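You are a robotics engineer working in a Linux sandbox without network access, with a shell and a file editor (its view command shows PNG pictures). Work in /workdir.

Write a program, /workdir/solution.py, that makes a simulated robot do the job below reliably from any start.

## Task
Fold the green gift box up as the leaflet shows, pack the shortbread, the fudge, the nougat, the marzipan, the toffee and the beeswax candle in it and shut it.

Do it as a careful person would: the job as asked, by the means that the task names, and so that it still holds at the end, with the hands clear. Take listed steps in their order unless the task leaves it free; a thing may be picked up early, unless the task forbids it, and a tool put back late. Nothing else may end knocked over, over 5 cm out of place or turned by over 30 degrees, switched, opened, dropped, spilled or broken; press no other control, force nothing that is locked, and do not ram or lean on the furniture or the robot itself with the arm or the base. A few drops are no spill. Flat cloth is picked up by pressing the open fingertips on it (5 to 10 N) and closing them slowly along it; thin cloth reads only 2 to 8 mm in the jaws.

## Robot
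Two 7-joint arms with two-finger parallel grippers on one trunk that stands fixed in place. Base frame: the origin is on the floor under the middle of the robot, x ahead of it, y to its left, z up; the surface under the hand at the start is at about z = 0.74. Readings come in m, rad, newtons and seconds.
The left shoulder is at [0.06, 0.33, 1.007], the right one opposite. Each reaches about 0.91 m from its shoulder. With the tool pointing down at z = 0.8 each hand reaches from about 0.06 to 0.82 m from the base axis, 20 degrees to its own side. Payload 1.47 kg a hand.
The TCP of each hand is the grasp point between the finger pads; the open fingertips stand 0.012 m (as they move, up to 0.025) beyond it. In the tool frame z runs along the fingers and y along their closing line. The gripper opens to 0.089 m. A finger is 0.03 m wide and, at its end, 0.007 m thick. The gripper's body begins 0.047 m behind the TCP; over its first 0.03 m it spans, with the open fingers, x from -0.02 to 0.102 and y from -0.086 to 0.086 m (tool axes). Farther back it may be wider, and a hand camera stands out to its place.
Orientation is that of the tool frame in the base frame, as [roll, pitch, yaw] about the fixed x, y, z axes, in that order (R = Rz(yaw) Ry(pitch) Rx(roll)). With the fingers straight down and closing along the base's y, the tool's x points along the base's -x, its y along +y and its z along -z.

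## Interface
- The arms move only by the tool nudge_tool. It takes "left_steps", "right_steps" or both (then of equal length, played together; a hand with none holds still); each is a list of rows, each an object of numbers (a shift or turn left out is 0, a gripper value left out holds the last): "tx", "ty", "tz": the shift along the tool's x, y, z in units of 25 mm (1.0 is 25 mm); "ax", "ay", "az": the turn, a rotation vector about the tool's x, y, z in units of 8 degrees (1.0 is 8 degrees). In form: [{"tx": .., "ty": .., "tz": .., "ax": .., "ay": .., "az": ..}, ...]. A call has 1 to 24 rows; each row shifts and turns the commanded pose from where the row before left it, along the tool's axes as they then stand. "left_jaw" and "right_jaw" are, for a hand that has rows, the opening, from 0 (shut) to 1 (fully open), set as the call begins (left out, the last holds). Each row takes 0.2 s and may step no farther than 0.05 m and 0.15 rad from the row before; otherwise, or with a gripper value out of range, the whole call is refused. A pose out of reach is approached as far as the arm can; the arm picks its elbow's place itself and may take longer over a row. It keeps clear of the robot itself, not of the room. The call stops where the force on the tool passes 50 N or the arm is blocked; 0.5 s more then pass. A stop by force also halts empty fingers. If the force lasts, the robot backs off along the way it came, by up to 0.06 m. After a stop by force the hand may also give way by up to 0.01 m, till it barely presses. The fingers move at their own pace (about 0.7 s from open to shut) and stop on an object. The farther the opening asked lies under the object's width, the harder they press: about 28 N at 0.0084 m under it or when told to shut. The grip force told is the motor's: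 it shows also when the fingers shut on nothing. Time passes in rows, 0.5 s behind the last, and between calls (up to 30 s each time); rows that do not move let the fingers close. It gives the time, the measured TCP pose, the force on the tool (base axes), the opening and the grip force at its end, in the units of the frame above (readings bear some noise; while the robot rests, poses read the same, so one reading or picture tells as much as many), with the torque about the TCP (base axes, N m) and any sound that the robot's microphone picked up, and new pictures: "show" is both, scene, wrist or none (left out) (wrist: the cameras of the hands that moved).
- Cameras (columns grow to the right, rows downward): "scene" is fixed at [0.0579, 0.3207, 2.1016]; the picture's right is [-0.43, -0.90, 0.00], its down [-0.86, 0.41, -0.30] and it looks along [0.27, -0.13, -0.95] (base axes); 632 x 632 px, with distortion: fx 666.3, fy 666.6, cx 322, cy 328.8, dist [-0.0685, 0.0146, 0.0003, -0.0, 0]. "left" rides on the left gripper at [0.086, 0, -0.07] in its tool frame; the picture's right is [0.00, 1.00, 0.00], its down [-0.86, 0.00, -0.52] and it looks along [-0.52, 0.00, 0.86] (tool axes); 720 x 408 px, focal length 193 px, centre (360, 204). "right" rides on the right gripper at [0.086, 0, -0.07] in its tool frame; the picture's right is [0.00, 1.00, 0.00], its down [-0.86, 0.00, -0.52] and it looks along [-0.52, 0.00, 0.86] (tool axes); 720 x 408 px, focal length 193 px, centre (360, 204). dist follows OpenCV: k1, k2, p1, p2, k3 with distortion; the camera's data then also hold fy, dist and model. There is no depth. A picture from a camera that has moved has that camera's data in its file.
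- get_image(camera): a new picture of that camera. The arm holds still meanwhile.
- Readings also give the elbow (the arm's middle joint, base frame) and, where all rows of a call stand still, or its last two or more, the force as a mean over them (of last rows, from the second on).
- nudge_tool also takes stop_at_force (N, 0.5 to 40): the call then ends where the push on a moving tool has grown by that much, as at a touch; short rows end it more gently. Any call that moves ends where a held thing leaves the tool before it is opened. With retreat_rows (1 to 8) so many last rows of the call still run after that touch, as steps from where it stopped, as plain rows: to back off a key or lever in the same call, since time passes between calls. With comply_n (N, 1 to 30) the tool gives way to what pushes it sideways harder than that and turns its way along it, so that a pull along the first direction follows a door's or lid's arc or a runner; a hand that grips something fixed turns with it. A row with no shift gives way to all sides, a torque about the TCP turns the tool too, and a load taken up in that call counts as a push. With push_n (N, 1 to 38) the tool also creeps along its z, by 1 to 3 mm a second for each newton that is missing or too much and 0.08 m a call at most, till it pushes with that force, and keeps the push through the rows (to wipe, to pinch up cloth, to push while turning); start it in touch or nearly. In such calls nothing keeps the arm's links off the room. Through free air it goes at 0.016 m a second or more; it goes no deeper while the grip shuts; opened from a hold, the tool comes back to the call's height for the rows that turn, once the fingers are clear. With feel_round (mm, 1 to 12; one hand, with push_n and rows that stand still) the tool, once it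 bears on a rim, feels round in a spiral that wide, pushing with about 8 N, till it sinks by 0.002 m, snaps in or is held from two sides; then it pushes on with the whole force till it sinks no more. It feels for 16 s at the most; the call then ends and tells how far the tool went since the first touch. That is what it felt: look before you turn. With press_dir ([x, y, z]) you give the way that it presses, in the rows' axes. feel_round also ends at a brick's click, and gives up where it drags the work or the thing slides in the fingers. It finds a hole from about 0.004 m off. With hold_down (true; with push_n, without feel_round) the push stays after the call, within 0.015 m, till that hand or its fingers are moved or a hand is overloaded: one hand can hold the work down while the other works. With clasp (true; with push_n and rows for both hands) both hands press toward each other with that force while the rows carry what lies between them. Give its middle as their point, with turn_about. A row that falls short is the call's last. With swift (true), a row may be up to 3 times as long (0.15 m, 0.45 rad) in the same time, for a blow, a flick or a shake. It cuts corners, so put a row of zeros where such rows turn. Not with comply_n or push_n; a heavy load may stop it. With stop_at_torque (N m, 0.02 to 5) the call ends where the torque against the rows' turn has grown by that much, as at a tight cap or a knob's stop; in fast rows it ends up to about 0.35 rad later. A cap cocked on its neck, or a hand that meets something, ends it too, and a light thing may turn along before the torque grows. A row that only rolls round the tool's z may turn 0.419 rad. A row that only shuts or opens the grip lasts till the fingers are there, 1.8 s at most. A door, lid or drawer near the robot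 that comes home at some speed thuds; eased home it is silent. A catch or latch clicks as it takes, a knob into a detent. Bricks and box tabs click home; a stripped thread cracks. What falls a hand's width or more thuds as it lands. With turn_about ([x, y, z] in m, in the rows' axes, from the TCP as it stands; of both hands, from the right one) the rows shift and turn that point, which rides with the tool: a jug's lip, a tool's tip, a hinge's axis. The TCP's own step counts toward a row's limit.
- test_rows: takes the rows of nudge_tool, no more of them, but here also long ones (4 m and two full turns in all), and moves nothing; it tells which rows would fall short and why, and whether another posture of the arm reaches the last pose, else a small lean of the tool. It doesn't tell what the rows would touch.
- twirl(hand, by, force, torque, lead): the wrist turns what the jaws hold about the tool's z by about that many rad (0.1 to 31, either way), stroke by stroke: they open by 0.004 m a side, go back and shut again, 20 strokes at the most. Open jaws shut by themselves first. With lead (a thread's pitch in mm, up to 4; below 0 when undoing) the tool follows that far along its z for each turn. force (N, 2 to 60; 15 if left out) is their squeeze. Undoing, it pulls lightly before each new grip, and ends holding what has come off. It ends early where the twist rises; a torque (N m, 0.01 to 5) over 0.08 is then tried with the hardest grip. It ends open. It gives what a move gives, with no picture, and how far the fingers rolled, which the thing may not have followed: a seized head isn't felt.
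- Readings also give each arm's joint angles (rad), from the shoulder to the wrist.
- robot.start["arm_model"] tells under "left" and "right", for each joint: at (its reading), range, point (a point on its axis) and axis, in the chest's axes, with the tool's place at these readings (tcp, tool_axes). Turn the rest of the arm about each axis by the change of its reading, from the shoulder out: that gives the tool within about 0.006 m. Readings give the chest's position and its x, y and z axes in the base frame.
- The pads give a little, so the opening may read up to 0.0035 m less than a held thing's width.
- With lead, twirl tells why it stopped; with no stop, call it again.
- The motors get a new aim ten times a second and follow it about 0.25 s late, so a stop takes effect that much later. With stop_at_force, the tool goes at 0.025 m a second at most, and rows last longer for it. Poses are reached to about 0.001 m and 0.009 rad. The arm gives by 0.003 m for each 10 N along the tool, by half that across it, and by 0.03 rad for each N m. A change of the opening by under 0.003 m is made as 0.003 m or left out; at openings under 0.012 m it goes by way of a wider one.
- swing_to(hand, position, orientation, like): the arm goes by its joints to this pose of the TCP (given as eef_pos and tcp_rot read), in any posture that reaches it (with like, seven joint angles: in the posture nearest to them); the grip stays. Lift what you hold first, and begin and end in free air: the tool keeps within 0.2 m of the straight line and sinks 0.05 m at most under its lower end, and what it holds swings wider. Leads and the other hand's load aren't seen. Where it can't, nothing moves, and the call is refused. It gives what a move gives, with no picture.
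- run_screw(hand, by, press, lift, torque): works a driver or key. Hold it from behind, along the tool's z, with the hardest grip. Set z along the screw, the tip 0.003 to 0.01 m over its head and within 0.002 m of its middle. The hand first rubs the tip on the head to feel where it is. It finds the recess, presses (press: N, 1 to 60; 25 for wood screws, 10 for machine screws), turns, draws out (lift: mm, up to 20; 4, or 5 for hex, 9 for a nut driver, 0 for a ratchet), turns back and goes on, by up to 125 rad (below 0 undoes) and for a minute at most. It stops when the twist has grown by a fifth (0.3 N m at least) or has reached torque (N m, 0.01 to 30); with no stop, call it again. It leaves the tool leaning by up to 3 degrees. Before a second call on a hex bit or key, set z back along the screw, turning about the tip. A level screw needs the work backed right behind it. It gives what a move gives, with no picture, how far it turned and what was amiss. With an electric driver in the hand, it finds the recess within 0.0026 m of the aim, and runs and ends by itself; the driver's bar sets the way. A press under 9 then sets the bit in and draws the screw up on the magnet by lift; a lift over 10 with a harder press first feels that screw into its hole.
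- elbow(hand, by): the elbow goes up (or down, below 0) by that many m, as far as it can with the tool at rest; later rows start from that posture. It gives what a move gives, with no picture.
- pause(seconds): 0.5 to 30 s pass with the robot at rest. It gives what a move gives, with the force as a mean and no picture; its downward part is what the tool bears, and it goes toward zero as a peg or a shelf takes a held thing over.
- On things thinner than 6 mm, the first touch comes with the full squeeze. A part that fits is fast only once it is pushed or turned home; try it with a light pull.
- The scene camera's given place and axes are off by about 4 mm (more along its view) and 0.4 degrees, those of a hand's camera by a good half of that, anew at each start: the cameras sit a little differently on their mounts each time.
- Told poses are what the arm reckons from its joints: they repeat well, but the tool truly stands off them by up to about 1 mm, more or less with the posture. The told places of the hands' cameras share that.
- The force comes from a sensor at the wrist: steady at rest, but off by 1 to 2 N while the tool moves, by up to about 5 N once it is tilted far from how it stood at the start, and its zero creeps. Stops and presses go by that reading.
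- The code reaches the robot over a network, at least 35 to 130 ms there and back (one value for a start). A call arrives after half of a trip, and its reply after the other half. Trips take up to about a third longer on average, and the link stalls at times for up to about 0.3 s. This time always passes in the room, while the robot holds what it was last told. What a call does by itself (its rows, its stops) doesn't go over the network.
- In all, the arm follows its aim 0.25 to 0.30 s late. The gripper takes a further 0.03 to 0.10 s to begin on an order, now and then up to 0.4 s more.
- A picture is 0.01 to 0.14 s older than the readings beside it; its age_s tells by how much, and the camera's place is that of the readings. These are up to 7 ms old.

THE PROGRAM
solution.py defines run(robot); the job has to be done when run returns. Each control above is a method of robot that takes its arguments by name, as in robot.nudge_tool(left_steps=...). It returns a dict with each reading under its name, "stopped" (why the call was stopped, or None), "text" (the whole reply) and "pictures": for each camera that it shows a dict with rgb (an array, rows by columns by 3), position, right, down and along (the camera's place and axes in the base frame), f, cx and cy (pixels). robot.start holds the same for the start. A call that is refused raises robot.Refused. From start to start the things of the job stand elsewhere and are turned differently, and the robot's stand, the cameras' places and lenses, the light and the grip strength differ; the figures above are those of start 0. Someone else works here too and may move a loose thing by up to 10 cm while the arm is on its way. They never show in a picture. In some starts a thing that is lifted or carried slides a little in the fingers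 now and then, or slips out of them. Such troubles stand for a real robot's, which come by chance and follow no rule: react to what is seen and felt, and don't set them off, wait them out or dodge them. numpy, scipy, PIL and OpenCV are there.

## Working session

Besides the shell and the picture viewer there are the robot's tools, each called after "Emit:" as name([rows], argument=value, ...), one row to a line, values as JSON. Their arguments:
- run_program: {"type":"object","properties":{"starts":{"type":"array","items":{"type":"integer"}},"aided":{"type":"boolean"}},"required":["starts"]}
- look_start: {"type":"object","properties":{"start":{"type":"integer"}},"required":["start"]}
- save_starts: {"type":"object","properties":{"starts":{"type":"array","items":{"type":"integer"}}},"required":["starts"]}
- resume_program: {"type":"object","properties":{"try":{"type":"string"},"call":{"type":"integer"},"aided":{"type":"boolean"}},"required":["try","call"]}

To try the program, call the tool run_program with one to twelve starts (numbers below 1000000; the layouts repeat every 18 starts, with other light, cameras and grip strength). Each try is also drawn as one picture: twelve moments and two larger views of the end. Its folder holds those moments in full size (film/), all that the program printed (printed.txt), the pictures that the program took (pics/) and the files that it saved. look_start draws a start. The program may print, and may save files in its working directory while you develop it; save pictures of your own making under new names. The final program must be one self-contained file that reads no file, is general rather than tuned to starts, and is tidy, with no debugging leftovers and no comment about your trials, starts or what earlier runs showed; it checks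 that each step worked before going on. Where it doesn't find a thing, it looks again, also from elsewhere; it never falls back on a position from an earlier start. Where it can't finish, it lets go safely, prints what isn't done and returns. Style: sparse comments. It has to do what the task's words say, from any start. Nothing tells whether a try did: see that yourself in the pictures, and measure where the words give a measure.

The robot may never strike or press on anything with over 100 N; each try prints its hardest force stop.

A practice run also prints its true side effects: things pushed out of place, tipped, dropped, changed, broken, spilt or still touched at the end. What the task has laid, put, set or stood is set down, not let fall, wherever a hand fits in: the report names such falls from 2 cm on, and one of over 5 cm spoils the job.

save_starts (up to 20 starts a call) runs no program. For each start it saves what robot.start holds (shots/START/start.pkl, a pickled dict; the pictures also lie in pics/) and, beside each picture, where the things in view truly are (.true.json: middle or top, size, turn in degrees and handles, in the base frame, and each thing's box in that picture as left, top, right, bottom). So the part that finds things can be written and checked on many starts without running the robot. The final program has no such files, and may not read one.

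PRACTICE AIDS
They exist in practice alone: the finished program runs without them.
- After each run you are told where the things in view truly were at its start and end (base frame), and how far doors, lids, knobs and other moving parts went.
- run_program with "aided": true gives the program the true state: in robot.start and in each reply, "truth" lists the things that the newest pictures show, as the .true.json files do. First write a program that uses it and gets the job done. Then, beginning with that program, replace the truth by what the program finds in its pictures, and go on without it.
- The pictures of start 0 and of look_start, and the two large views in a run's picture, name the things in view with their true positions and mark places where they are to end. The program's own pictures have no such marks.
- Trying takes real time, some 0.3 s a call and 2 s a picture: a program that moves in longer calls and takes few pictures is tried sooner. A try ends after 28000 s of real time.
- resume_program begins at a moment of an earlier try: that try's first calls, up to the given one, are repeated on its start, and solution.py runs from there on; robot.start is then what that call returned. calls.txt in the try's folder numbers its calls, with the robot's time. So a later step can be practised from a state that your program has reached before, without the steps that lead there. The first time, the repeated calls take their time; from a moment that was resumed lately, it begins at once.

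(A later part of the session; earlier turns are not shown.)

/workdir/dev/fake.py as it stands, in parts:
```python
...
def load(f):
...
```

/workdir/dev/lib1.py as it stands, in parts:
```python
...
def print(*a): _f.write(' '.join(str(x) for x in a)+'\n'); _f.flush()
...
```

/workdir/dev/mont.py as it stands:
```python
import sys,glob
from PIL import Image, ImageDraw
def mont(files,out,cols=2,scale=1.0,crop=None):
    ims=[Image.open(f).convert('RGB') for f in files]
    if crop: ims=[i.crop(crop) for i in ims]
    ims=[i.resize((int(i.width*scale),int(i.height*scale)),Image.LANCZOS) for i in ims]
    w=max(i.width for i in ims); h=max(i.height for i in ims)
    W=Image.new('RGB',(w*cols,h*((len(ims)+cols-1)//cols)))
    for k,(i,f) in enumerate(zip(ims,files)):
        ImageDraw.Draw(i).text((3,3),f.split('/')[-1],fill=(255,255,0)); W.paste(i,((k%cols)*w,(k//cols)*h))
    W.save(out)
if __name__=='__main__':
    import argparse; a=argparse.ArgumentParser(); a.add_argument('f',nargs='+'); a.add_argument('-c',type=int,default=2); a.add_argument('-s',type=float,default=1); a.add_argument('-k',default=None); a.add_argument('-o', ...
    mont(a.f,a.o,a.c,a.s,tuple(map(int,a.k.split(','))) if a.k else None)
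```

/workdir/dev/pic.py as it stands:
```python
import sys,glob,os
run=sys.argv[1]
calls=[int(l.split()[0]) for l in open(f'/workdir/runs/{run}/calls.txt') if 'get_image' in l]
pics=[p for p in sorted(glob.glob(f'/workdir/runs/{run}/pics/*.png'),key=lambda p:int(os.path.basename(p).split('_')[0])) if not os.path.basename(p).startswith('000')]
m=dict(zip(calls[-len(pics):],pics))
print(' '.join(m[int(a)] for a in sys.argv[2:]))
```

```bash
cd /workdir; grep -n "see\|STEP\|RETRY\|stopped\|ridge" runs/070_start214/log.txt | sed -n 1,110p | cut -c1-200
```

```text
11:#13 see survey t=29.3 agree=[785.  25.] d=[0. 0. 0.] 
12:STEP feeling for the card ('left',)
14:#16 see () t=33.1 agree=[325.  10.] d=[0.  0.2 0. ] 
17:STEP feeling for the card ('right',)
19:#22 see () t=41.9 agree=[265.  42.] d=[0.3 0.2 0. ] 
22:STEP folding the near side ('near side',)
24:#30 see () t=57.3 agree=[211.  31.] d=[ 0.1 -1.6 -0.1] 
26:#34 see () t=61.3 agree=[186.  26.] d=[ 0.3 -0.8 -0. ] 
36:#52 see ('near side', 'near front ear', 'near back ear') t=93.6 agree=[195.  11.] d=[5.7 2.  0.3] ns=88 nfe=-37 nbe=-35
37:STEP folding the far side ('far side',)
40:#56 see () t=98.4 agree=[223.  34.] d=[-0.9  0.5  0.3] ns=89 nfe=-35 nbe=-36
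42:#63 see () t=106.2 agree=[238.  30.] d=[ 1.9  0.3 -0.3] ns=90 nfe=-38 nbe=-36
45:#69 see () t=118.3 agree=[267.  33.] d=[-1.1  0.1  0. ] ns=90 nfe=-38 nbe=-38
47:#73 see () t=122.7 agree=[195.  24.] d=[-0.2  0.3 -0. ] ns=90 nfe=-38 nbe=-38
54:#86 see ('far side', 'far front ear', 'far back ear') t=145.9 agree=[204.  17.] d=[-4.4  0.3  0.6] ns=91 nfe=-36 nbe=-38 fs=86 ffe=7 fbe=-32
55:STEP folding an ear (1,)
57:#89 see () t=150.4 agree=[191.  15.] d=[ 0.  -2.7 -0. ] ns=91 nfe=-37 nbe=-37 fs=86 ffe=7 fbe=-29
62:#95 see ('far back ear', 'far side') t=160.3 agree=[151.  28.] d=[0.7 0.5 0.1] ns=91 nfe=-40 nbe=-36 fs=80 ffe=7 fbe=80
63:STEP folding an ear (-1,)
65:#98 see () t=165.1 agree=[152.  27.] d=[0.9 0.6 0.3] ns=88 nfe=-35 nbe=-34 fs=81 ffe=7 fbe=87
69:#103 see ('near back ear', 'near side') t=174.0 agree=[118.  26.] d=[-0.6  0.5 -0.1] ns=84 nfe=-36 nbe=82 fs=81 ffe=7 fbe=87
70:STEP folding an ear (-1,)
72:#108 see () t=183.5 agree=[264.  50.] d=[0.7 1.  0.1] ns=83 nfe=-36 nbe=88 fs=82 ffe=11 fbe=88
74:#112 see () t=187.4 agree=[211.  40.] d=[ 0.1 -0.2 -0. ] ns=83 nfe=-36 nbe=86 fs=81 ffe=14 fbe=88
77:#117 see ('near front ear', 'near side') t=195.7 agree=[149.  43.] d=[-0.1 -0.   0.1] ns=79 nfe=86 nbe=87 fs=82 ffe=13 fbe=87
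78:STEP folding an ear (1,)
80:#122 see () t=206.0 agree=[226.  53.] d=[-0.8 -0.6  0.1] ns=81 nfe=86 nbe=87 fs=81 ffe=13 fbe=90
82:#126 see () t=209.8 agree=[157.  56.] d=[-0.3  0.7  0. ] ns=81 nfe=86 nbe=87 fs=81 ffe=13 fbe=93
85:#131 see ('far front ear', 'far side') t=218.9 agree=[142.  35.] d=[ 1.9  0.7 -0.3] ns=78 nfe=85 nbe=87 fs=79 ffe=82 fbe=93
86:STEP creasing the inner wall ('inner wall',)
88:#136 see () t=227.5 agree=[204.  30.] d=[-1.3 -1.3  0.4] ns=80 nfe=84 nbe=87 fs=77 ffe=82 fbe=87
90:#140 see () t=231.4 agree=[132.  39.] d=[ 0.5 -0.2 -0.1] ns=81 nfe=84 nbe=89 fs=77 ffe=83 fbe=86
96:#152 see ('inner wall',) t=251.2 agree=[153.  31.] d=[-0.6  4.4  0.2] wt=7 iw=67 ns=80 nfe=83 nbe=90 fs=76 ffe=81 fbe=87
97:STEP raising the front wall ()
100:#156 see () t=254.5 agree=[170.  30.] d=[ 0.3  0.1 -0.1] wt=6 iw=68 ns=81 nfe=82 nbe=90 fs=77 ffe=81 fbe=88
105:#164 see ('front wall', 'inner wall') t=268.7 agree=[172.  32.] d=[ 0.7 -0.3  0.1] fw=45 wt=7 iw=32 ns=81 nfe=85 nbe=88 fs=77 ffe=82 fbe=88
106:STEP locking the front wall ()
108:#167 see () t=271.7 agree=[228.  25.] d=[ 0.2 -0.   0. ] fw=45 wt=7 iw=32 ns=80 nfe=85 nbe=88 fs=78 ffe=80 fbe=88
119:   stopped: stopped in row 3 (right hand): the held thing left the tool; the commanded pose is now the measured one
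123:#190 see () t=318.2 agree=[140.  30.] d=[-10.3   1.5  -0.1] fw=88 wt=57 iw=121 ns=90 nfe=90 nbe=90 fs=89 ffe=90 fbe=89
127:   stopped: stopped in row 2 (right hand): the held thing left the tool; the commanded pose is now the measured one
143:#212 see ('front wall', 'inner wall') t=354.7 agree=[254.  18.] d=[ 4.7 -3.2 -3.6] fw=89 wt=87 iw=92 ns=91 nfe=90 nbe=89 fs=87 ffe=90 fbe=92
144:STEP seating the front wall ('base',)
147:#216 see () t=363.7 agree=[267.  22.] d=[ 1.2 -0.9 -0. ] fw=90 wt=88 iw=92 ns=90 nfe=90 nbe=90 fs=90 ffe=90 fbe=86
149:#223 see () t=372.4 agree=[267.  19.] d=[ 0.3 -0.9  0.2] fw=90 wt=88 iw=92 ns=90 nfe=90 nbe=90 fs=90 ffe=90 fbe=86
152:#227 see () t=378.5 agree=[252.  30.] d=[-0.3  0.6 -0. ] fw=90 wt=88 iw=92 ns=90 nfe=90 nbe=90 fs=90 ffe=90 fbe=86
153:#229 ridge t=383.8 r p=[  1.2 -72.5  51.1] F=[ 1.2  1.5 36.4]  
154:#232 see ('base', 'back wall') t=385.3 agree=[265.  11.] d=[-2.  -1.8 -0.1] base=0 fw=90 wt=88 iw=92 bw=0 ns=90 nfe=90 nbe=90 fs=90 ffe=90 fbe=86
155:STEP creasing the back wall ()
157:#236 see () t=391.4 agree=[208.  11.] d=[-0.7  0.5  0.3] base=0 fw=90 wt=88 iw=92 bw=0 ns=90 nfe=90 nbe=90 fs=90 ffe=90 fbe=88
160:#241 see () t=396.2 agree=[174.  19.] d=[-0.1  0.4 -0. ] base=0 fw=90 wt=88 iw=92 bw=0 ns=90 nfe=90 nbe=90 fs=90 ffe=90 fbe=88
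163:#248 see ('base', 'back wall') t=410.5 agree=[156.  17.] d=[-0.4 -1.8 -0.3] base=39 fw=90 wt=88 iw=92 bw=0 ns=90 nfe=90 nbe=87 fs=90 ffe=90 fbe=86
164:STEP folding the far wing ('far wing',)
166:#253 see () t=420.1 agree=[218.  26.] d=[ 0.4  0.  -0. ] base=38 fw=90 wt=88 iw=92 bw=0 ns=90 nfe=90 nbe=89 fs=90 ffe=90 fbe=90
168:#257 see () t=424.6 agree=[162.  19.] d=[-0.5  0.1 -0.2] base=38 fw=90 wt=88 iw=92 bw=0 ns=90 nfe=90 nbe=91 fs=90 ffe=90 fbe=88
175:#270 see ('far wing',) t=447.6 agree=[152.  24.] d=[-0.3  0.2  0.5] base=39 fw=90 wt=88 iw=92 bw=0 ns=90 nfe=90 nbe=89 fs=90 ffe=90 fbe=87 fwg=93
176:STEP folding the near wing ('near wing',)
178:#275 see () t=455.6 agree=[189.  29.] d=[ 0.2  0.7 -0.1] base=37 fw=90 wt=88 iw=92 bw=0 ns=90 nfe=90 nbe=90 fs=90 ffe=90 fbe=88 fwg=94
180:#279 see () t=459.5 agree=[152.  22.] d=[0.7 0.3 0.2] base=39 fw=90 wt=88 iw=92 bw=0 ns=90 nfe=90 nbe=88 fs=90 ffe=90 fbe=88 fwg=93
192:#301 see ('near wing',) t=498.9 agree=[157.  21.] d=[0.5 0.1 0. ] base=38 fw=90 wt=88 iw=92 bw=0 ns=90 nfe=90 nbe=88 nwg=1 fs=90 ffe=90 fbe=88 fwg=94
193:RETRY None
196:#305 see () t=503.5 agree=[156.  25.] d=[ 0. -0.  0.] base=38 fw=90 wt=88 iw=92 bw=0 ns=90 nfe=90 nbe=87 nwg=2 fs=90 ffe=90 fbe=88 fwg=94
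209:#327 see ('near wing',) t=542.4 agree=[155.  24.] d=[2.1 0.3 0.3] base=39 fw=90 wt=88 iw=92 bw=0 ns=90 nfe=90 nbe=87 nwg=3 fs=90 ffe=90 fbe=88 fwg=94
210:RETRY None
213:#331 see () t=546.9 agree=[150.  25.] d=[-0.2  0.  -0. ] base=38 fw=90 wt=88 iw=92 bw=0 ns=90 nfe=90 nbe=87 nwg=2 fs=90 ffe=90 fbe=88 fwg=94
226:#353 see ('near wing',) t=587.2 agree=[157.  22.] d=[0.7 0.  0.1] base=38 fw=90 wt=88 iw=92 bw=0 ns=90 nfe=90 nbe=86 nwg=2 fs=90 ffe=90 fbe=88 fwg=94
227:RETRY None
230:#357 see () t=592.5 agree=[150.  28.] d=[0.1 0.1 0. ] base=38 fw=90 wt=88 iw=92 bw=0 ns=90 nfe=90 nbe=87 nwg=2 fs=90 ffe=90 fbe=88 fwg=94
243:#379 see ('near wing',) t=631.3 agree=[155.  21.] d=[ 0.1 -0.   0. ] base=39 fw=90 wt=88 iw=92 bw=0 ns=90 nfe=90 nbe=88 nwg=2 fs=90 ffe=90 fbe=88 fwg=94
244:RETRY None
246:#382 see () t=634.7 agree=[156.  22.] d=[ 0. -0.  0.] base=38 fw=90 wt=88 iw=92 bw=0 ns=90 nfe=90 nbe=87 nwg=2 fs=90 ffe=90 fbe=88 fwg=94
254:#395 see ('near wing',) t=658.6 agree=[180.  23.] d=[1.8 0.5 0.2] base=39 fw=90 wt=88 iw=92 bw=0 ns=90 nfe=90 nbe=88 nwg=96 fs=90 ffe=90 fbe=88 fwg=96
255:STEP folding the tuck ('tuck',)
257:#400 see () t=668.0 agree=[232.  20.] d=[-1.8 -2.6 -0.3] base=39 fw=90 wt=88 iw=92 bw=0 ns=90 nfe=90 nbe=88 nwg=96 fs=90 ffe=90 fbe=89 fwg=91
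259:#404 see () t=672.5 agree=[171.  30.] d=[-0.1 -0.1  0. ] base=38 fw=90 wt=88 iw=92 bw=0 ns=90 nfe=90 nbe=89 nwg=96 fs=90 ffe=90 fbe=88 fwg=91
265:#416 see ('tuck',) t=691.9 agree=[152.  26.] d=[-0.1  0.3 -0.1] base=38 fw=90 wt=88 iw=92 bw=1 tuck=53 ns=90 nfe=90 nbe=89 nwg=96 fs=90 ffe=90 fbe=87 fwg=96
266:STEP setting the tray down ('base',)
271:#423 see () t=704.4 agree=[193.  16.] d=[1.7 0.4 0. ] base=38 fw=90 wt=88 iw=92 bw=0 tuck=52 ns=90 nfe=90 nbe=89 nwg=97 fs=90 ffe=90 fbe=87 fwg=95
272:#425 ridge t=711.4 r p=[  1.5 -72.2  51. ] F=[-0.1  1.1 37.1]  
273:#428 see ('base', 'back wall') t=713.0 agree=[167.  20.] d=[-1.3 -0.5 -0.8] base=0 fw=90 wt=88 iw=92 bw=39 tuck=38 ns=90 nfe=90 nbe=89 nwg=98 fs=90 ffe=90 fbe=87 fwg=99
274:STEP packing the shortbread ('shortbread',)
288:#444 see () t=747.3 agree=[136.  22.] d=[ 0.2  0.4 -0. ] base=0 fw=90 wt=88 iw=92 bw=40 tuck=36 ns=90 nfe=90 nbe=89 nwg=96 fs=90 ffe=90 fbe=87 fwg=99
291:STEP packing the fudge ('fudge',)
306:#466 see () t=787.2 agree=[128.  16.] d=[ 0.4 -2.3 -0.1] base=-0 fw=90 wt=88 iw=92 bw=39 tuck=37 ns=90 nfe=90 nbe=89 nwg=96 fs=90 ffe=90 fbe=87 fwg=99
309:STEP packing the nougat ('nougat',)
321:#488 see () t=837.5 agree=[133.  30.] d=[-0.4  1.2  0. ] base=0 fw=90 wt=88 iw=92 bw=40 tuck=37 ns=90 nfe=90 nbe=89 nwg=97 fs=90 ffe=90 fbe=87 fwg=101
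324:STEP packing the marzipan ('marzipan',)
336:#508 see () t=874.8 agree=[133.  38.] d=[ 0.2 -0.1 -0.1] base=0 fw=90 wt=88 iw=92 bw=40 tuck=36 ns=90 nfe=90 nbe=89 nwg=97 fs=90 ffe=90 fbe=87 fwg=101
339:STEP packing the toffee ('toffee',)
349:#528 see () t=911.0 agree=[121.  14.] d=[ 0.7 -0.8  0.1] base=-0 fw=90 wt=88 iw=92 bw=39 tuck=37 ns=90 nfe=90 nbe=89 nwg=96 fs=90 ffe=90 fbe=87 fwg=101
352:STEP packing the beeswax candle ('beeswax candle',)
358:RETRY None
364:RETRY None
370:RETRY None
376:RETRY None
383:RETRY None
389:RETRY None
395:RETRY None
401:RETRY None
```

```bash
cd /workdir; cat src/d_bench.py
```

```text
Way = namedtuple('Way', 'hand jaw keys detail cost')
# To slide the box: where a wall is pinched, the azimuth along that wall, and the x, y and yaw that suit both arms best.
MOORINGS = {'front wall': (V(0, -0.0735, 0.028), 0, V(0.47, 0.02, 8)), 'near side': (V(-HALF_U, 0, 0.028), 270, V(0.47, 0.14, 8))}
SPRUNG = {'front wall': 52, 'wall top': 47, 'inner wall': 70}


class Bench:
    """Keeps track of the box and the things, and brings the hands to their work."""

    def __init__(self, robot):
        self.robot, self.g, self.eyes = robot, Hands(robot), Eyes(robot.start)
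        self.box, self.things, self.held, self.last_seen = self.eyes.box, {}, None, None
        self.doing, self.creases = 'finding the box', ['near side']
        self.moored, self.fallen = {}, None
        self.chosen, self.spoilt = None, []

    @property
    def centre(self):
        return V(*self.box.state[:2], TABLE)

    @property
    def axes(self):
        return rot(UP, self.box.state[2])

    def P(self, p, M, point=TIP):
        """The TCP pose that puts a point of the tool at p; p and M are in the box's frame."""
        M = self.axes @ M
        return self.centre + self.axes @ np.asarray(p, float) - M @ point, M

    def local(self, p):
        return (p - self.centre) @ self.axes

    def at(self, h, point=TIP):
        p, M = self.g.pose(h)
        return self.local(p + M @ point)

    def force(self, h):
        return self.g.wrench(h)[:3] @ self.axes

    def pictures(self, hands=(L, R)):
        return [view for h in hands for view in self.eyes.views(self.robot.get_image(camera=h))]

    def take_stock(self):
        """Tell the planner what stands on the table."""
        rim, things = self.box.outline(), [t.middle for t in self.things.values()]
        high = np.r_[0, np.flatnonzero(rim[:, 2] > TABLE + 0.01)[::2]]
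        points = np.vstack([rim[high]] + things)
        self.g.obstacles = points, points, np.repeat((0.002, 0.028), (len(high), len(things)))
        self.g.yielding = np.r_[self.box.hangs_on(self.creases[0])[high], np.zeros(len(things))]
        for h in (L, R):
            self.g.straighten(h)

    def weigh(self, ways):
        """Make the ways dearer that have been broken off more than once."""
        for way in ways:
            times = sum(old.hand == way.hand and np.trace(old.keys[0][1].T @ way.keys[0][1]) > 2.98 for old in self.spoilt)
            yield way._replace(cost=way.cost + 0.25 * max(0, times - 1))

    def go(self, ways, stay=None):
        """Choose the best of some ways to do a thing and take the hand to its first pose."""
        g, best = self.g, (-9, None, None, 0)
        self.take_stock()
        hopes = [(g.glance(way.hand, way.keys, way.jaw)[0], way) for way in self.weigh(ways)]
        for hope, way in sorted(((s - way.cost, way) for s, way in hopes if s > 0.1), key=lambda x: -x[0])[:25]:
            if hope < best[0] + 0.1:
                break
            score, moves, state = g.plan([(way.hand, way.keys[0], way.jaw)], stay=stay)
            if score > 0:
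                score = min(score, g.rate(way.hand, way.keys, way.jaw, state)[0])
            if score > 0.1 and score - way.cost > best[0]:
                best = score - way.cost, way, moves, score
        if best[1] is None:
            raise Stopped('there is no free way for a hand')
        note(f'arrange {best[1].hand} score {best[3]:.2f} cost {best[1].cost:.2f} 0 moves {len(best[2])} {np.round(split(self.axes.T @ best[1].keys[0][1])[1])}')  # DEV
        self.chosen = best[1]
        return self.chosen if g.travel(best[2]) else None

    def look_down(self, h, place, height, turn=0):
        """Take a hand to where its camera overlooks a place."""
        cams = [(90 if h == L else 270) + turn + t for t in (0, 30, -30, 60, -60)]
        shifts = [V(x, y, 0) for x in (0, 0.06, -0.06, -0.12) for y in (0, 0.08, -0.08)]
        self.go([Way(h, WMAX, [(V(*place[:2], TABLE + height) + 0.04 * az(cam) + d, ori(cam))], None, 0.04 * i + 3 * np.linalg.norm(d))
                 for i, cam in enumerate(cams) for d in shifts])

    def survey(self):
        """Find the blank, learn how the hand cameras sit, and map the table around it."""
        g, eyes, box = self.g, self.eyes, self.box
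        first, waiting = eyes.views(self.robot.start), [L, R]
        g.move({h: [(np.maximum(p, V(-9, -9, 1.07)), M)] for h, (p, M) in g.cmd.items()})
        for h, y in ((L, 0.32), (R, -0.22), (L, 0.36), (R, -0.26)):
            if h in waiting and g.swing(h, (V(0.46, y, 1.07), ori(90 if h == L else 285))):
                waiting.remove(h)
        if waiting:
            raise Failed('the arms cannot take up their posture')
        views = self.pictures()
        box.state[:3] = 0.47, 0.17, 0
        box.state = eyes.fit(eyes.search(views + first, 0.27, 60), views)
        self.find_things(THINGS, views[1:])
        g.fence = eyes.back_line(views + first, self.things)
        # The leaflet behind the blank leans well back; what stands beside it may be nearly upright.
        g.slopes = np.interp(g.fence[:, 1] - (self.centre + self.axes @ V(0, 0.066, 0))[1], (-0.13, -0.11), (0.14, 0.5))
        for _ in range(3):
            views = []
            for turn, height in ((45, 0.2), (-35, 0.16)):
                self.look_down(L, self.centre + self.axes @ V(0, 0.13, 0), height, turn)
                self.look_down(R, self.centre + self.axes @ V(0, -0.09, 0), height, -turn)
                views += self.pictures()
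                self.find_things(THINGS.keys() - self.things.keys(), views[-1:])
            box.state = eyes.fit(eyes.search(views[2:], 0.15, 30), views, calibrate=True)
            self.last_seen = box.state.copy()
            self.seen('survey', views)  # DEV
            if all(eyes.fits(box.state, [view]) for view in views):
                return
        raise Failed('the flat box is not found')

    def gauge(self, h, spot):
        """Press on the flat card to learn by how much a hand's told height is off."""
        turns = [(ori(t + (90 if h == L else 270)), abs(t) / 600) for t in range(-90, 91, 30)]
        M = self.go([Way(h, 0, self.stance(spot, M), M, cost) for M, cost in turns]).detail
        self.confirm()
        self.hold(h, spot, M, 12)
        self.g.rise[h] += np.clip(CARD - 0.0002 - self.at(h)[2], -0.004, 0.004)
        note('rise', h, self.g.rise[h])  # DEV
        self.g.sync(h)
        self.let_go()
        return True

    def find_things(self, names, views):
        for name in names:
            thing = self.eyes.find(name, views, self.centre - V(0, 0.24, 0), 0.36)
            self.spotted(name, views, thing)  # DEV
            if thing.score > 0.6:
                self.things[name] = thing

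    def update(self, state):
        """Take the box to be in a new state; what is packed goes with it."""
        turn, inside = state[2] - self.box.state[2], {name: self.local(t.middle) for name, t in self.things.items() if self.packed(name)}
        self.box.state = state
        for name, p in inside.items():
            self.things[name] = self.things[name]._replace(middle=self.centre + self.axes @ p, yaw=self.things[name].yaw + turn)

    def see(self, *folded):
        """Look where the box is and how its creases stand; those named may be at any angle.
        Tells whether it has moved, or the hands had to move for a better view."""
        eyes, box = self.eyes, self.box
        for turn in (0, 40, -40, 80):
            views = self.pictures()
            state = eyes.track(box.state, views, folded)
            if not eyes.fits(state, views, 3.5):
                rocked, halves = box.state.copy(), [box.slot('base'), box.slot('back wall')]
                rocked[halves] = rocked[halves[::-1]]
                guesses = eyes.search(views, 0.14, 35), rocked, self.last_seen, np.r_[state[:3], self.last_seen[3:]]
                state = max([state] + [eyes.track(guess, views, folded) for guess in guesses], key=lambda s: eyes.score(s, views) + 8 * (s is state))
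            doubt = False
            if box.locked and not self.sprung():
                sprung = state.copy()
                sprung[[box.slot(name) for name in SPRUNG]] = list(SPRUNG.values())
                state = max(state, eyes.track(sprung, views, ()), key=lambda s: eyes.score(s, views) + 16 * (s is state))
                doubt = turn == 0 and state[box.slot('front wall')] < 70
            self.seen(folded, views, state)  # DEV
            if eyes.fits(state, views) and not doubt:
                moved = turn != 0 or (np.abs(state - box.state)[:3] > (0.012, 0.012, 4)).any()
                self.update(state)
                self.last_seen = state.copy()
                if moved:
                    self.let_go()
                return moved
            folded = box.names
            self.let_go()
            for h, v in ((L, 0.13), (R, -0.1)):
                if h != self.g.carrying:
                    self.look_down(h, self.centre + V(0, v, 0), 0.24, turn)
        raise Failed('the box is not recognised')

    def stance(self, spot, M):
        pose = self.P(spot, M, lowest(M))
        return [raised(pose, 0.06), pose]

    def stances(self, spots):
        turns = ((0, 0), (0, -35), (0, 35), (60, -35), (-60, 35), (60, 0), (-60, 0), (90, -70), (-90, 70))
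        return {h: [((*spot, CARD), ori(to + cam, lean, to + off)) for lean in (25, 33) for cam, off in turns for spot in spots[h]]
                for h, to in ((L, 90), (R, 270)) if h in spots}

    def pair(self, ways, stances):
        """The best pair of a way to work and a stance for the other hand, with the moves that lead there."""
        g, rated, pairs = self.g, {}, []
        self.take_stock()
        for h in {OTHER[way.hand] for way in ways}:
            options = [(s, 0.15 + 0.002 * i) for i, s in enumerate(stances[h])]
            if self.held and self.held[0] == h and any(self.held[1] == s[0] for s in stances[h]):
                options.append((self.held[1:], 0))
            rated[h] = [(s, cost) + g.glance(h, self.stance(*s)[1:], 0) for s, cost in options]
        for way in self.weigh(ways):
            score, body = g.glance(way.hand, way.keys, way.jaw, folding=True)
            mine = [(min(score, steady, segment_gaps(body, other).min() / 0.025), cost, s)
                    for s, cost, steady, other in rated[OTHER[way.hand]] if min(score, steady) > 0.1]
            pairs += sorted(((hope - cost - way.cost, cost, way, s) for hope, cost, s in mine if hope > 0), key=lambda x: -x[0])[:5]
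        best = -9, None
        for hope, cost, way, s in sorted(pairs, key=lambda x: -x[0])[:30]:
            if hope < best[0] + 0.1:
                break
            holder, stance = OTHER[way.hand], self.stance(*s)
            work = [(holder, stance, 0)] * (cost > 0) + [(way.hand, way.keys, way.jaw)]
            score, moves, state = g.plan([(h, poses[0], w) for h, poses, w in work],
                                         self.held[0] if cost and self.held else None, None if cost else holder)
            for h, poses, w in work:
                if score > 0:
                    more, state = g.rate(h, poses, w, state, folding=h != holder)
                    score = min(score, more)
            if score > 0.15 and score - cost - way.cost > best[0]:
                best = score - cost - way.cost, way, s, cost > 0, moves
                kept = score, cost  # DEV
        if best[1] is None:
            raise Stopped('the arms cannot reach this fold')
        note(f'arrange {best[1].hand} score {kept[0]:.2f} cost {best[1].cost:.2f} {kept[1]:.2f} moves {len(best[4])} hold {best[2][0]} {np.round(split(best[2][1])[1])} {np.round(np.degrees(split(best[2][1])[0]))}')  # DEV
        return best[1:]

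    def arrange(self, ways, stances, force=23):
        """Take one hand to its work and hold the box down with the other."""
        way, stance, anew, moves = self.pair(ways, stances)
        self.chosen = way
        if anew:
            self.let_go()
        self.g.travel(moves)
        self.confirm()
        self.hold(OTHER[way.hand], *stance, force)
        if anew:
            self.confirm()
        return way

    def confirm(self):
        if self.see() or self.sprung():
            raise Stopped('the box has moved or sprung open')

    def sprung(self):
        return self.box.locked and self.box['front wall'] < 70

    def hold(self, h, spot, M, force):
        g, pose = self.g, self.stance(spot, M)[1]
        # An arm that gives by much more than this counts as blocked.
        force = min(force, 0.033 / np.linalg.norm(g.loaded(h, pose, UP, lowest(M))[0] - pose[0]))
        if not self.held:
            g.move({h: [raised(pose, 0.04)] + landing(raised(pose, 0.006))})
            g.tare(h)
            g.move({h: [pose, g.loaded(h, pose, force * UP, lowest(M))]}, step=0.005)
        self.held = h, spot, M
        for _ in range(3):
            self.rep(h, 'hold', lowest(M))  # DEV
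            lack = force - g.wrench(h)[2]
            if abs(lack) < 4:
                return
            g.move({h: [g.loaded(h, g.cmd[h], lack * UP, lowest(M))]}, step=0.005)
        raise Stopped('the box cannot be held down')

    def let_go(self):
        if self.held:
            h, self.held = self.held[0], None
            pose = self.g.pose(h)
            self.g.move({h: [pose, raised(pose, 0.004), raised(pose, 0.06)]})

    def holds(self, h, force=2.5):
        return self.g.last[h + '_finger_force'] > force and self.g.width(h) > 0.012

    def back_off(self):
        """Set down what is carried, open the fingers and lift both hands off the work."""
        g, h = self.g, self.g.carrying
        if h and self.holds(h):
            g.move({h: [g.shifted(h, (0.007 - self.at(h)[2]) * UP)]}, step=0.01, stop_at_force=5)
        g.carrying = self.held = None
        for h in (R, L):
            pose, w = g.pose(h), g.width(h)
            p, M = raised(pose, np.clip(0.13 - self.at(h)[2], 0.01, 0.1))
            g.move({h: [pose] * 3 + [(p, M), (0.9 * p + 0.1 * g.park(h)[0], M)]}, step=0.015, jaw={h: np.clip(w + 0.015, 0.04, WMAX) * (w > 0.002)})

    def berth(self, wish):
        """The place (x, y, yaw) nearest to wish that the box can be slid to with room to work around it."""
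        start, rim = self.box.state[:3], self.local(self.box.outline()[::2])

        def gaps(place):
            P = rim @ rot(UP, place[2]).T + V(*place[:2], TABLE)
            things = [t.beside(P).min() for name, t in self.things.items() if not self.packed(name)]
            return V(min(things, default=1), (self.g.back(P[:, 1]) - P[:, 0]).min())

        def cost(place):
            lack = np.maximum(0, (0.024, 0.05) - gaps(place)) / 0.012
            return (((place - wish) / (0.1, 0.1, 15)) ** 2).sum() + lack @ lack + np.abs(place - start) @ (4, 4, 0.02)

        depth, least = max(0.262, self.g.back(start[1]) - start[0]), np.minimum(gaps(start) - 0.001, 0.006)
        places = [start + (x, y, yaw) for x in np.linspace(-0.08, 0.08, 17) for y in np.linspace(-0.135, 0.06, 14) for yaw in range(-24, 25, 4)]
        for place in sorted((p for p in places if self.g.back(start[1]) - p[0] <= depth + 1e-6), key=cost):
            if all((gaps(start + t * (place - start)) >= least).all() for t in (0.2, 0.4, 0.6, 0.8, 1)):
                return place

    def packed(self, name):
        return name in self.things and (np.abs(self.local(self.things[name].middle)[:2]) < (0.08, 0.055)).all()

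    def moor(self):
        """Bring the box to a good place to work at, unless it still lies where it was last brought to."""
        box = self.box
        wall = next((name for name in MOORINGS if box[name] > 74 and box['base'] + box['lid'] < 12), None)
        if wall and (np.abs(box.state[:3] - self.moored.get(wall, np.inf)) > (0.03, 0.04, 10)).any():
            try:
                self.slide(*MOORINGS[wall])
            finally:
                self.moored = {wall: box.state[:3].copy()}

    def slide(self, p, along, wish):
        """Pinch an upright wall at p and slide the box over the table towards the place wished for."""
        g, shift = self.g, self.berth(wish) - self.box.state[:3]
        note('berth', self.box.state[:3], shift)  # DEV
        if (np.abs(shift) < (0.008, 0.02, 5)).all():
            return

        def poses(M, part):
            turns = [(t * V(*shift[:2], 0), rot(UP, t * shift[2])) for t in np.linspace(0, part, 5)]
            return [self.P(d @ self.axes + turn @ p, turn @ M) for d, turn in turns]

        self.let_go()
        turns = [(ori(cam, lean, to), lean / 100) for cam in (along, along + 180) for lean, to in ((0, 0), (12, along), (12, along + 180))]
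        way = self.go([Way(h, 0.04, [raised(poses(M, part)[0], 0.045)] + poses(M, part), (M, part), cost + 0.8 * (1 - part) + 0.1 * (h == L))
                       for h in (L, R) for M, cost in turns for part in (1, 0.5)])
        self.confirm()
        h, path = way.hand, poses(*way.detail)
        g.move({h: [raised(path[0], 0.035), path[0]]}, step=0.02)
        g.grip(h, 0)
        self.rep(h, 'pinch')  # DEV
        g.move({h: path[1:]}, step=0.012)
        g.grip(h, 0.04)
        g.move({h: [raised(path[-1], 0.06)]})
        self.update(np.r_[self.box.state[:3] + way.detail[1] * shift, self.box.state[3:]])
        self.confirm()
```

```bash
cd /workdir; sed -n 140,166p runs/070_start214/log.txt | cut -c1-200;  sed -n 176,256p runs/070_start214/log.txt | grep -v see | cut -c1-160; python dev/mont.py $(python dev/pic.py 070_start214 140 152 164 216 232 248) -c 2 -s 1.0
```

```text
#206 w 0 0.0101 28.0 t=348.9 r p=[-49.4 -74.8  10.9] F=[-1.3 -3.1  1.7]  
#206 L t=348.9 l p=[ 83.3 -64.8  39.9] F=[-2.4  3.8 18.7]  
#207 w 0.016 0.0157 0.0 t=350.3 r p=[-49.9 -72.8  11.4] F=[ 0.1 -0.5  0.2]  
#212 see ('front wall', 'inner wall') t=354.7 agree=[254.  18.] d=[ 4.7 -3.2 -3.6] fw=89 wt=87 iw=92 ns=91 nfe=90 nbe=89 fs=87 ffe=90 fbe=92
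STEP seating the front wall ('base',)
berth [0.52  0.211 2.302] [ 0.   -0.09  4.  ]
arrange right score 0.91 cost 0.00 0 moves 2 0.0
#216 see () t=363.7 agree=[267.  22.] d=[ 1.2 -0.9 -0. ] fw=90 wt=88 iw=92 ns=90 nfe=90 nbe=90 fs=90 ffe=90 fbe=86
#218 pinch t=367.3 r p=[  0.7 -73.6  27. ] F=[-0.  -0.1  0.1]  
#223 see () t=372.4 agree=[267.  19.] d=[ 0.3 -0.9  0.2] fw=90 wt=88 iw=92 ns=90 nfe=90 nbe=90 fs=90 ffe=90 fbe=86
arrange left score 1.00 cost 0.00 0 moves 1 64.0
arrange right score 1.00 cost 0.00 0 moves 1 -90.0
#227 see () t=378.5 agree=[252.  30.] d=[-0.3  0.6 -0. ] fw=90 wt=88 iw=92 ns=90 nfe=90 nbe=90 fs=90 ffe=90 fbe=86
#229 ridge t=383.8 r p=[  1.2 -72.5  51.1] F=[ 1.2  1.5 36.4]  
#232 see ('base', 'back wall') t=385.3 agree=[265.  11.] d=[-2.  -1.8 -0.1] base=0 fw=90 wt=88 iw=92 bw=0 ns=90 nfe=90 nbe=90 fs=90 ffe=90 fbe=86
STEP creasing the back wall ()
arrange right score 0.87 cost 0.00 0.16 moves 2 hold (0, 0.112, 0.003) 120.0 [-33.   0.   0.]
#236 see () t=391.4 agree=[208.  11.] d=[-0.7  0.5  0.3] base=0 fw=90 wt=88 iw=92 bw=0 ns=90 nfe=90 nbe=90 fs=90 ffe=90 fbe=88
#238 hold t=395.3 l p=[  0.4 112.4   0.7] F=[ 1.1 -0.2 23.6]  
#239 hold t=396.2 l p=[  0.4 112.5   0.7] F=[ 1.7  0.4 27.3]  
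#241 see () t=396.2 agree=[174.  19.] d=[-0.1  0.4 -0. ] base=0 fw=90 wt=88 iw=92 bw=0 ns=90 nfe=90 nbe=90 fs=90 ffe=90 fbe=88
#243 bear t=399.7 r p=[  0.3 -78.7  35.1] F=[-0.1 -8.8  2. ]  
#244 tipped t=404.4 r p=[  1.7 107.3 166.2] F=[-1.3 -5.8 10.8]  
#248 see ('base', 'back wall') t=410.5 agree=[156.  17.] d=[-0.4 -1.8 -0.3] base=39 fw=90 wt=88 iw=92 bw=0 ns=90 nfe=90 nbe=87 fs=90 ffe=90 fbe=86
STEP folding the far wing ('far wing',)
arrange left score 1.00 cost 0.00 0.21 moves 2 hold (-0.03, 0.17, 0.003) -90.0 [33. -0.  0.]
#253 see () t=420.1 agree=[218.  26.] d=[ 0.4  0.  -0. ] base=38 fw=90 wt=88 iw=92 bw=0 ns=90 nfe=90 nbe=89 fs=90 ffe=90 fbe=90
STEP folding the near wing ('near wing',)
arrange right score 1.00 cost 0.20 0.15 moves 2 hold (0.04, 0.24, 0.003) 90.0 [-25.   0.   0.]
#277 hold t=459.5 l p=[ 41.3 239.3   2.2] F=[ 0.2 -0.8 28.6]  
#281 in t=463.1 r p=[-134.   204.9   -1.6] F=[-5.6 -2.8  0.5]  
#282 in t=464.4 r p=[-133.3  204.9   -1.7] F=[-13.   -5.5   2.2]  
#283 a42 t=466.2 r p=[-108.5  202.5   18.9] F=[ 0.   0.4 -0.4]  
#286 in t=471.6 r p=[-134.5  204.8    0.1] F=[-3.  -1.2  0.9]  
#287 in t=472.9 r p=[-133.3  205.7   -0.4] F=[-12.9  -4.6   2.7]  
#288 a42 t=474.7 r p=[-133.1  205.9    0.2] F=[-19.3   2.3 -15.3]  
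#291 in t=480.4 r p=[-134.8  201.8   -0.3] F=[-4.6 -1.2  1.6]  
#292 in t=481.7 r p=[-134.   202.2   -0.6] F=[-14.1  -6.3   3.8]  
#293 a42 t=483.4 r p=[-133.8  202.5    0.5] F=[-19.1   2.6 -15.1]  
#296 over t=490.1 r p=[-82.6 219.2  23. ] F=[-0.2  0.   0.1]  
#297 squash t=493.1 r p=[-55.4 217.1  15.6] F=[0.  0.2 0.3]  
RETRY None
arrange right score 1.00 cost 0.20 0.00 moves 1 hold (0.04, 0.24, 0.003) 90.0 [-25.   0.   0.]
resync [ 1.5 -2.   0.9] [ 0.002 -0.003 -0.004]
#305 hold t=503.5 l p=[ 41.3 239.    2.1] F=[ 0.3 -0.8 28.4]  
#307 in t=507.1 r p=[-134.5  205.6   -1. ] F=[-6.9 -3.1  1.2]  
#308 in t=508.4 r p=[-133.2  205.6   -1.5] F=[-14.   -5.    2.3]  
#309 a42 t=510.1 r p=[-108.2  203.1   18.2] F=[-0.3  0.   0. ]  
#312 in t=515.5 r p=[-135.   205.1    0.5] F=[-3.5 -1.5  1.2]  
#313 in t=516.8 r p=[-133.9  205.5   -0.1] F=[-12.9  -5.5   3.1]  
#314 a42 t=518.5 r p=[-105.7  200.8   23.9] F=[ 1.4 -1.4  0.5]  
#317 in t=523.9 r p=[-137.9  206.9   -2.8] F=[-1.  -0.5  2.7]  
#318 in t=525.3 r p=[-134.7  207.5   -3.9] F=[-11.   -4.3   4.8]  
#319 a42 t=527.0 r p=[-134.   208.1   -0.8] F=[-19.    3.4 -13.6]  
#322 over t=533.9 r p=[-82.7 217.9  22.3] F=[-0.2 -0.5 -0.4]  
#323 squash t=536.8 r p=[-54.9 216.1  15. ] F=[-0.1 -0.1 -0.1]  
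RETRY None
arrange right score 1.00 cost 0.20 0.00 moves 1 hold (0.04, 0.24, 0.003) 90.0 [-25.   0.   0.]
resync [ 1.9 -2.8  0.9] [-0.005 -0.002  0.   ]
#331 hold t=546.9 l p=[ 41.2 238.7   2.3] F=[ 1.4 -0.6 28. ]  
#333 in t=550.5 r p=[-135.1  206.4   -1.2] F=[-5.2 -1.7  0.9]  
#334 in t=551.9 r p=[-134.1  206.4   -1.6] F=[-14.1  -5.4   2.5]  
#335 a42 t=553.6 r p=[-108.4  203.4   18.4] F=[ 0.2 -0.1  0.3]  
#338 in t=559.0 r p=[-135.8  205.     0.8] F=[-4.  -1.8  0.6]  
#339 in t=560.3 r p=[-134.4  205.3    0.7] F=[-13.1  -5.8   3.4]  
#340 a42 t=562.0 r p=[-111.6  203.7   20.6] F=[-0.4 -0.5  0.3]  
#343 in t=567.4 r p=[-136.   204.1   -1.1] F=[-3.9 -0.8  2.6]  
#344 in t=569.3 r p=[-134.9  204.2   -1.5] F=[-14.3  -6.6   5.8]  
#345 a42 t=571.0 r p=[-134.9  204.5   -0.1] F=[-18.5   2.8 -14.1]  
#348 over t=577.9 r p=[-83.9 219.3  23.8] F=[-0.3 -0.2  0.1]  
#349 squash t=580.9 r p=[-56.6 217.9  15.6] F=[-0.  -0.2  0. ]  
RETRY None
arrange right score 1.00 cost 0.20 0.00 moves 1 hold (0.04, 0.24, 0.003) 90.0 [-25.   0.   0.]
resync [ 1.8 -0.4  2. ] [-0.005 -0.004 -0.004]
#357 hold t=592.5 l p=[ 40.9 238.9   2.4] F=[ 1.6 -0.6 27.9]  
#359 in t=596.2 r p=[-135.8  205.    -1.2] F=[-7.1 -3.   2. ]  
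#360 in t=597.5 r p=[-135.3  205.5   -1.5] F=[-14.2  -5.6   2.5]  
#361 a42 t=599.2 r p=[-108.3  203.6   18.2] F=[-0.   0.5  0.3]  
#364 in t=604.5 r p=[-136.3  204.9   -0.1] F=[-5.3 -1.7  1. ]  
#365 in t=605.8 r p=[-135.4  204.8   -0.2] F=[-14.2  -6.5   3.8]  
#366 a42 t=607.5 r p=[-135.4  204.9    0.3] F=[-19.8   2.4 -15.5]  
#369 in t=613.1 r p=[-136.9  202.7   -0.6] F=[-6.9 -3.8  1.9]  
#370 in t=614.4 r p=[-136.5  202.7   -0.7] F=[-13.4  -6.2   2.5]  
#371 a42 t=616.2 r p=[-113.8  200.2   19.8] F=[ 0.2 -0.5  0.3]  
#374 over t=622.8 r p=[-84.6 220.7  22.7] F=[ 0.2 -0.6  0. ]  
#375 squash t=625.7 r p=[-56.7 219.7  14.6] F=[ 0.1 -0.3 -0.1]  
RETRY None
arrange right score 1.00 cost 0.20 0.00 moves 1 hold (0.04, 0.24, 0.003) 90.0 [-25.   0.   0.]
#382 hold t=634.7 l p=[ 41.1 238.9   2.4] F=[ 1.7 -0.6 27.7]  
#384 in t=638.3 r p=[-135.   205.8    0. ] F=[-5.9 -1.6  1.8]  
#385 in t=639.6 r p=[-129.3  206.9    1.1] F=[-6.7 -0.8  2.5]  
#386 a42 t=641.9 r p=[-124.5  206.9   15.7] F=[-17.6  -3.4   3.2]  
#387 a72 t=643.2 r p=[-99.  206.8  38.4] F=[-6.2 -0.5 11.7]  
#390 over t=650.0 r p=[-80.5 221.2  24. ] F=[-4.4 -0.5  1.7]  
#391 squash t=653.1 r p=[-51.7 219.7  15.5] F=[-0.8  1.4  3.1]  
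STEP folding the tuck ('tuck',)
arrange left score 0.68 cost 0.02 0.21 moves 2 hold (-0.03, 0.17, 0.003) -90.0 [33. -0.  0.]
```

View /workdir/pics/m.png

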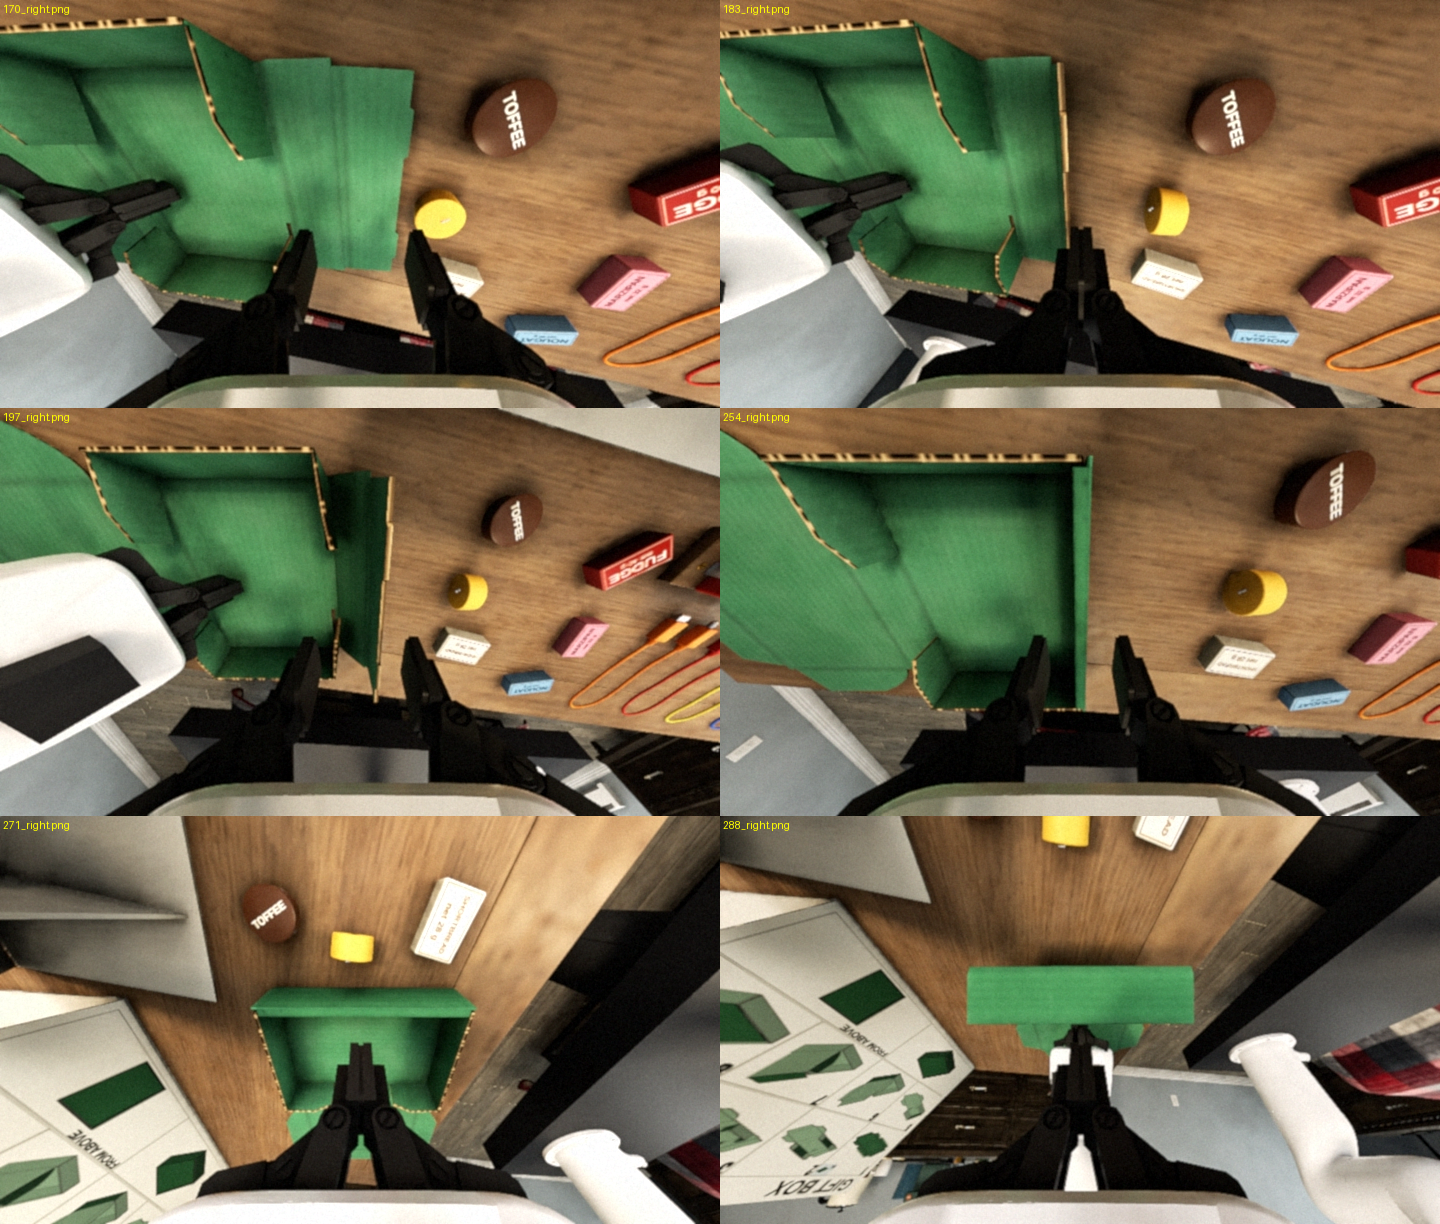

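```bash
cd /workdir; sed -n 86,97p runs/070_start214/log.txt | cut -c1-200; sed -n 138,153p runs/070_start214/calls.txt | cut -c1-200; cat shots/214/pics/000_scene.true.json | python -c "
import json,sys
d=json.load(sys.stdin)
for t in (d if isinstance(d,list) else d.get('things',d)): print(t)" | cut -c1-250 | head -30; ls shots
```

```text
STEP creasing the inner wall ('inner wall',)
arrange right score 1.00 cost 0.00 0.15 moves 2 hold (0, 0.05, 0.003) 90.0 [-25.   0.   0.]
#136 see () t=227.5 agree=[204.  30.] d=[-1.3 -1.3  0.4] ns=80 nfe=84 nbe=87 fs=77 ffe=82 fbe=87
#138 hold t=231.4 l p=[ 0.7 48.9  2.2] F=[ 0.6 -0.4 29.3]  
#140 see () t=231.4 agree=[132.  39.] d=[ 0.5 -0.2 -0.1] ns=81 nfe=84 nbe=89 fs=77 ffe=83 fbe=86
#142 in t=235.8 r p=[  -0.2 -177.3    0.6] F=[-0.6 -6.3 -2.5]  
#143 in t=237.1 r p=[   0.4 -175.9    0.1] F=[ -4.4 -15.4  -0.7]  
#144 a42 t=239.7 r p=[   0.9 -165.3   26.6] F=[ -0.8 -15.7  -3.4]  
#145 a72 t=241.0 r p=[   0.8 -139.2   45.1] F=[ 1.1 -8.   3. ]  
#148 over t=247.6 r p=[  -0.7 -113.    16.4] F=[ 0.3 -6.5 -4.7]  
#152 see ('inner wall',) t=251.2 agree=[153.  31.] d=[-0.6  4.4  0.2] wt=7 iw=67 ns=80 nfe=83 nbe=90 fs=76 ffe=81 fbe=87
STEP raising the front wall ()
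138 231.4 s nudge_tool
139 231.6 s get_image
140 231.8 s get_image
141 234.1 s nudge_tool
142 235.8 s nudge_tool
143 237.1 s nudge_tool
144 239.7 s nudge_tool
145 241.0 s nudge_tool
146 242.9 s nudge_tool
147 245.1 s nudge_tool
148 247.6 s nudge_tool
149 248.7 s pause
150 251.2 s nudge_tool
151 251.3 s get_image
152 251.5 s get_image
153 253.3 s nudge_tool
{'name': 'green gift box', 'centre': [0.551, 0.208, 0.741], 'size': [0.193, 0.153, 0.003], 'yaw': 0.0, 'tilt': 0, 'foot_top_z': [0.74, 0.743], 'box': [208, 324, 309, 426]}
{'name': 'shortbread', 'centre': [0.464, -0.029, 0.75], 'size': [0.058, 0.036, 0.02], 'yaw': 80.0, 'tilt': 0, 'foot_top_z': [0.74, 0.76], 'box': [379, 375, 413, 397]}
{'name': 'green gift box inside', 'top': [0.551, 0.21, 0.743], 'size': [0.166, 0.116], 'yaw': 0.0}
{'name': 'fudge', 'centre': [0.589, -0.153, 0.75], 'size': [0.056, 0.03, 0.02], 'yaw': 135.0, 'tilt': 0, 'foot_top_z': [0.74, 0.76], 'box': [430, 294, 459, 327]}
{'name': 'nougat', 'centre': [0.405, -0.154, 0.75], 'size': [0.058, 0.026, 0.02], 'yaw': 107.0, 'tilt': 0, 'foot_top_z': [0.74, 0.76], 'box': [453, 389, 489, 419]}
{'name': 'marzipan', 'centre': [0.493, -0.173, 0.749], 'size': [0.052, 0.028, 0.019], 'yaw': 4.0, 'tilt': 0, 'foot_top_z': [0.74, 0.759], 'box': [456, 340, 480, 372]}
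{'name': 'toffee', 'centre': [0.613, -0.02, 0.749], 'size': [0.043, 0.043, 0.019], 'yaw': -144.0, 'tilt': 0, 'foot_top_z': [0.74, 0.759], 'box': [361, 300, 384, 325]}
{'name': 'beeswax candle', 'centre': [0.538, 0.0, 0.75], 'size': [0.038, 0.038, 0.021], 'yaw': -54.0, 'tilt': 0, 'foot_top_z': [0.74, 0.761], 'box': [361, 339, 381, 361]}
{'name': 'green gift box left side', 'centre': [0.431, 0.207, 0.741], 'moves': 'turns', 'axis': [-0.01, 1.0, 0.0], 'pivot': [0.455, 0.208, 0.741], 'now': -0.0, 'shut_open': [90.0, 0.0], 'box': [226, 409, 313, 452]}
{'name': 'green gift box left front ear', 'centre': [0.432, 0.105, 0.741], 'handles': [[0.441, 0.082, 0.741]], 'moves': 'turns', 'axis': [-1.0, -0.01, 0.0], 'pivot': [0.431, 0.134, 0.741], 'now': -0.0, 'shut_open': [90.0, 0.0], 'box': [307, 404, 344,
{'name': 'green gift box left back ear', 'centre': [0.43, 0.308, 0.741], 'handles': [[0.44, 0.328, 0.741]], 'moves': 'turns', 'axis': [1.0, 0.01, 0.0], 'pivot': [0.43, 0.281, 0.741], 'now': 0.0, 'shut_open': [90.0, 0.0], 'box': [196, 427, 231, 454]}
{'name': 'orange flat plug', 'centre': [0.513, -0.281, 0.745], 'size': [0.017, 0.011, 0.048], 'yaw': -96.0, 'tilt': 90, 'foot_top_z': [0.74, 0.751], 'box': [515, 324, 527, 348]}
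{'name': 'green gift box front wall', 'centre': [0.552, 0.107, 0.741], 'moves': 'turns', 'axis': [-1.0, -0.01, 0.0], 'pivot': [0.552, 0.132, 0.741], 'now': -0.0, 'shut_open': [90.0, 0.0], 'box': [296, 305, 336, 409]}
{'name': 'orange charging lead', 'centre': [0.413, -0.294, 0.742], 'corners': [[0.353, -0.27, 0.742], [0.353, -0.304, 0.742], [0.487, -0.325, 0.746], [0.491, -0.279, 0.745]], 'top_z': 0.746, 'box': [522, 348, 561, 424]}
{'name': 'green gift box wall top', 'centre': [0.552, 0.08, 0.741], 'moves': 'turns', 'axis': [-1.0, -0.01, 0.0], 'pivot': [0.552, 0.084, 0.741], 'now': -0.0, 'shut_open': [90.0, 0.0], 'box': [314, 307, 339, 402]}
{'name': 'orange round plug', 'centre': [0.509, -0.327, 0.746], 'size': [0.013, 0.012, 0.048], 'yaw': -96.0, 'tilt': 90, 'foot_top_z': [0.74, 0.752]}
0
1
10
11
12
13
14
15
16
17
2
20
214
3
35
36
4
47
5
6
7
8
9
```

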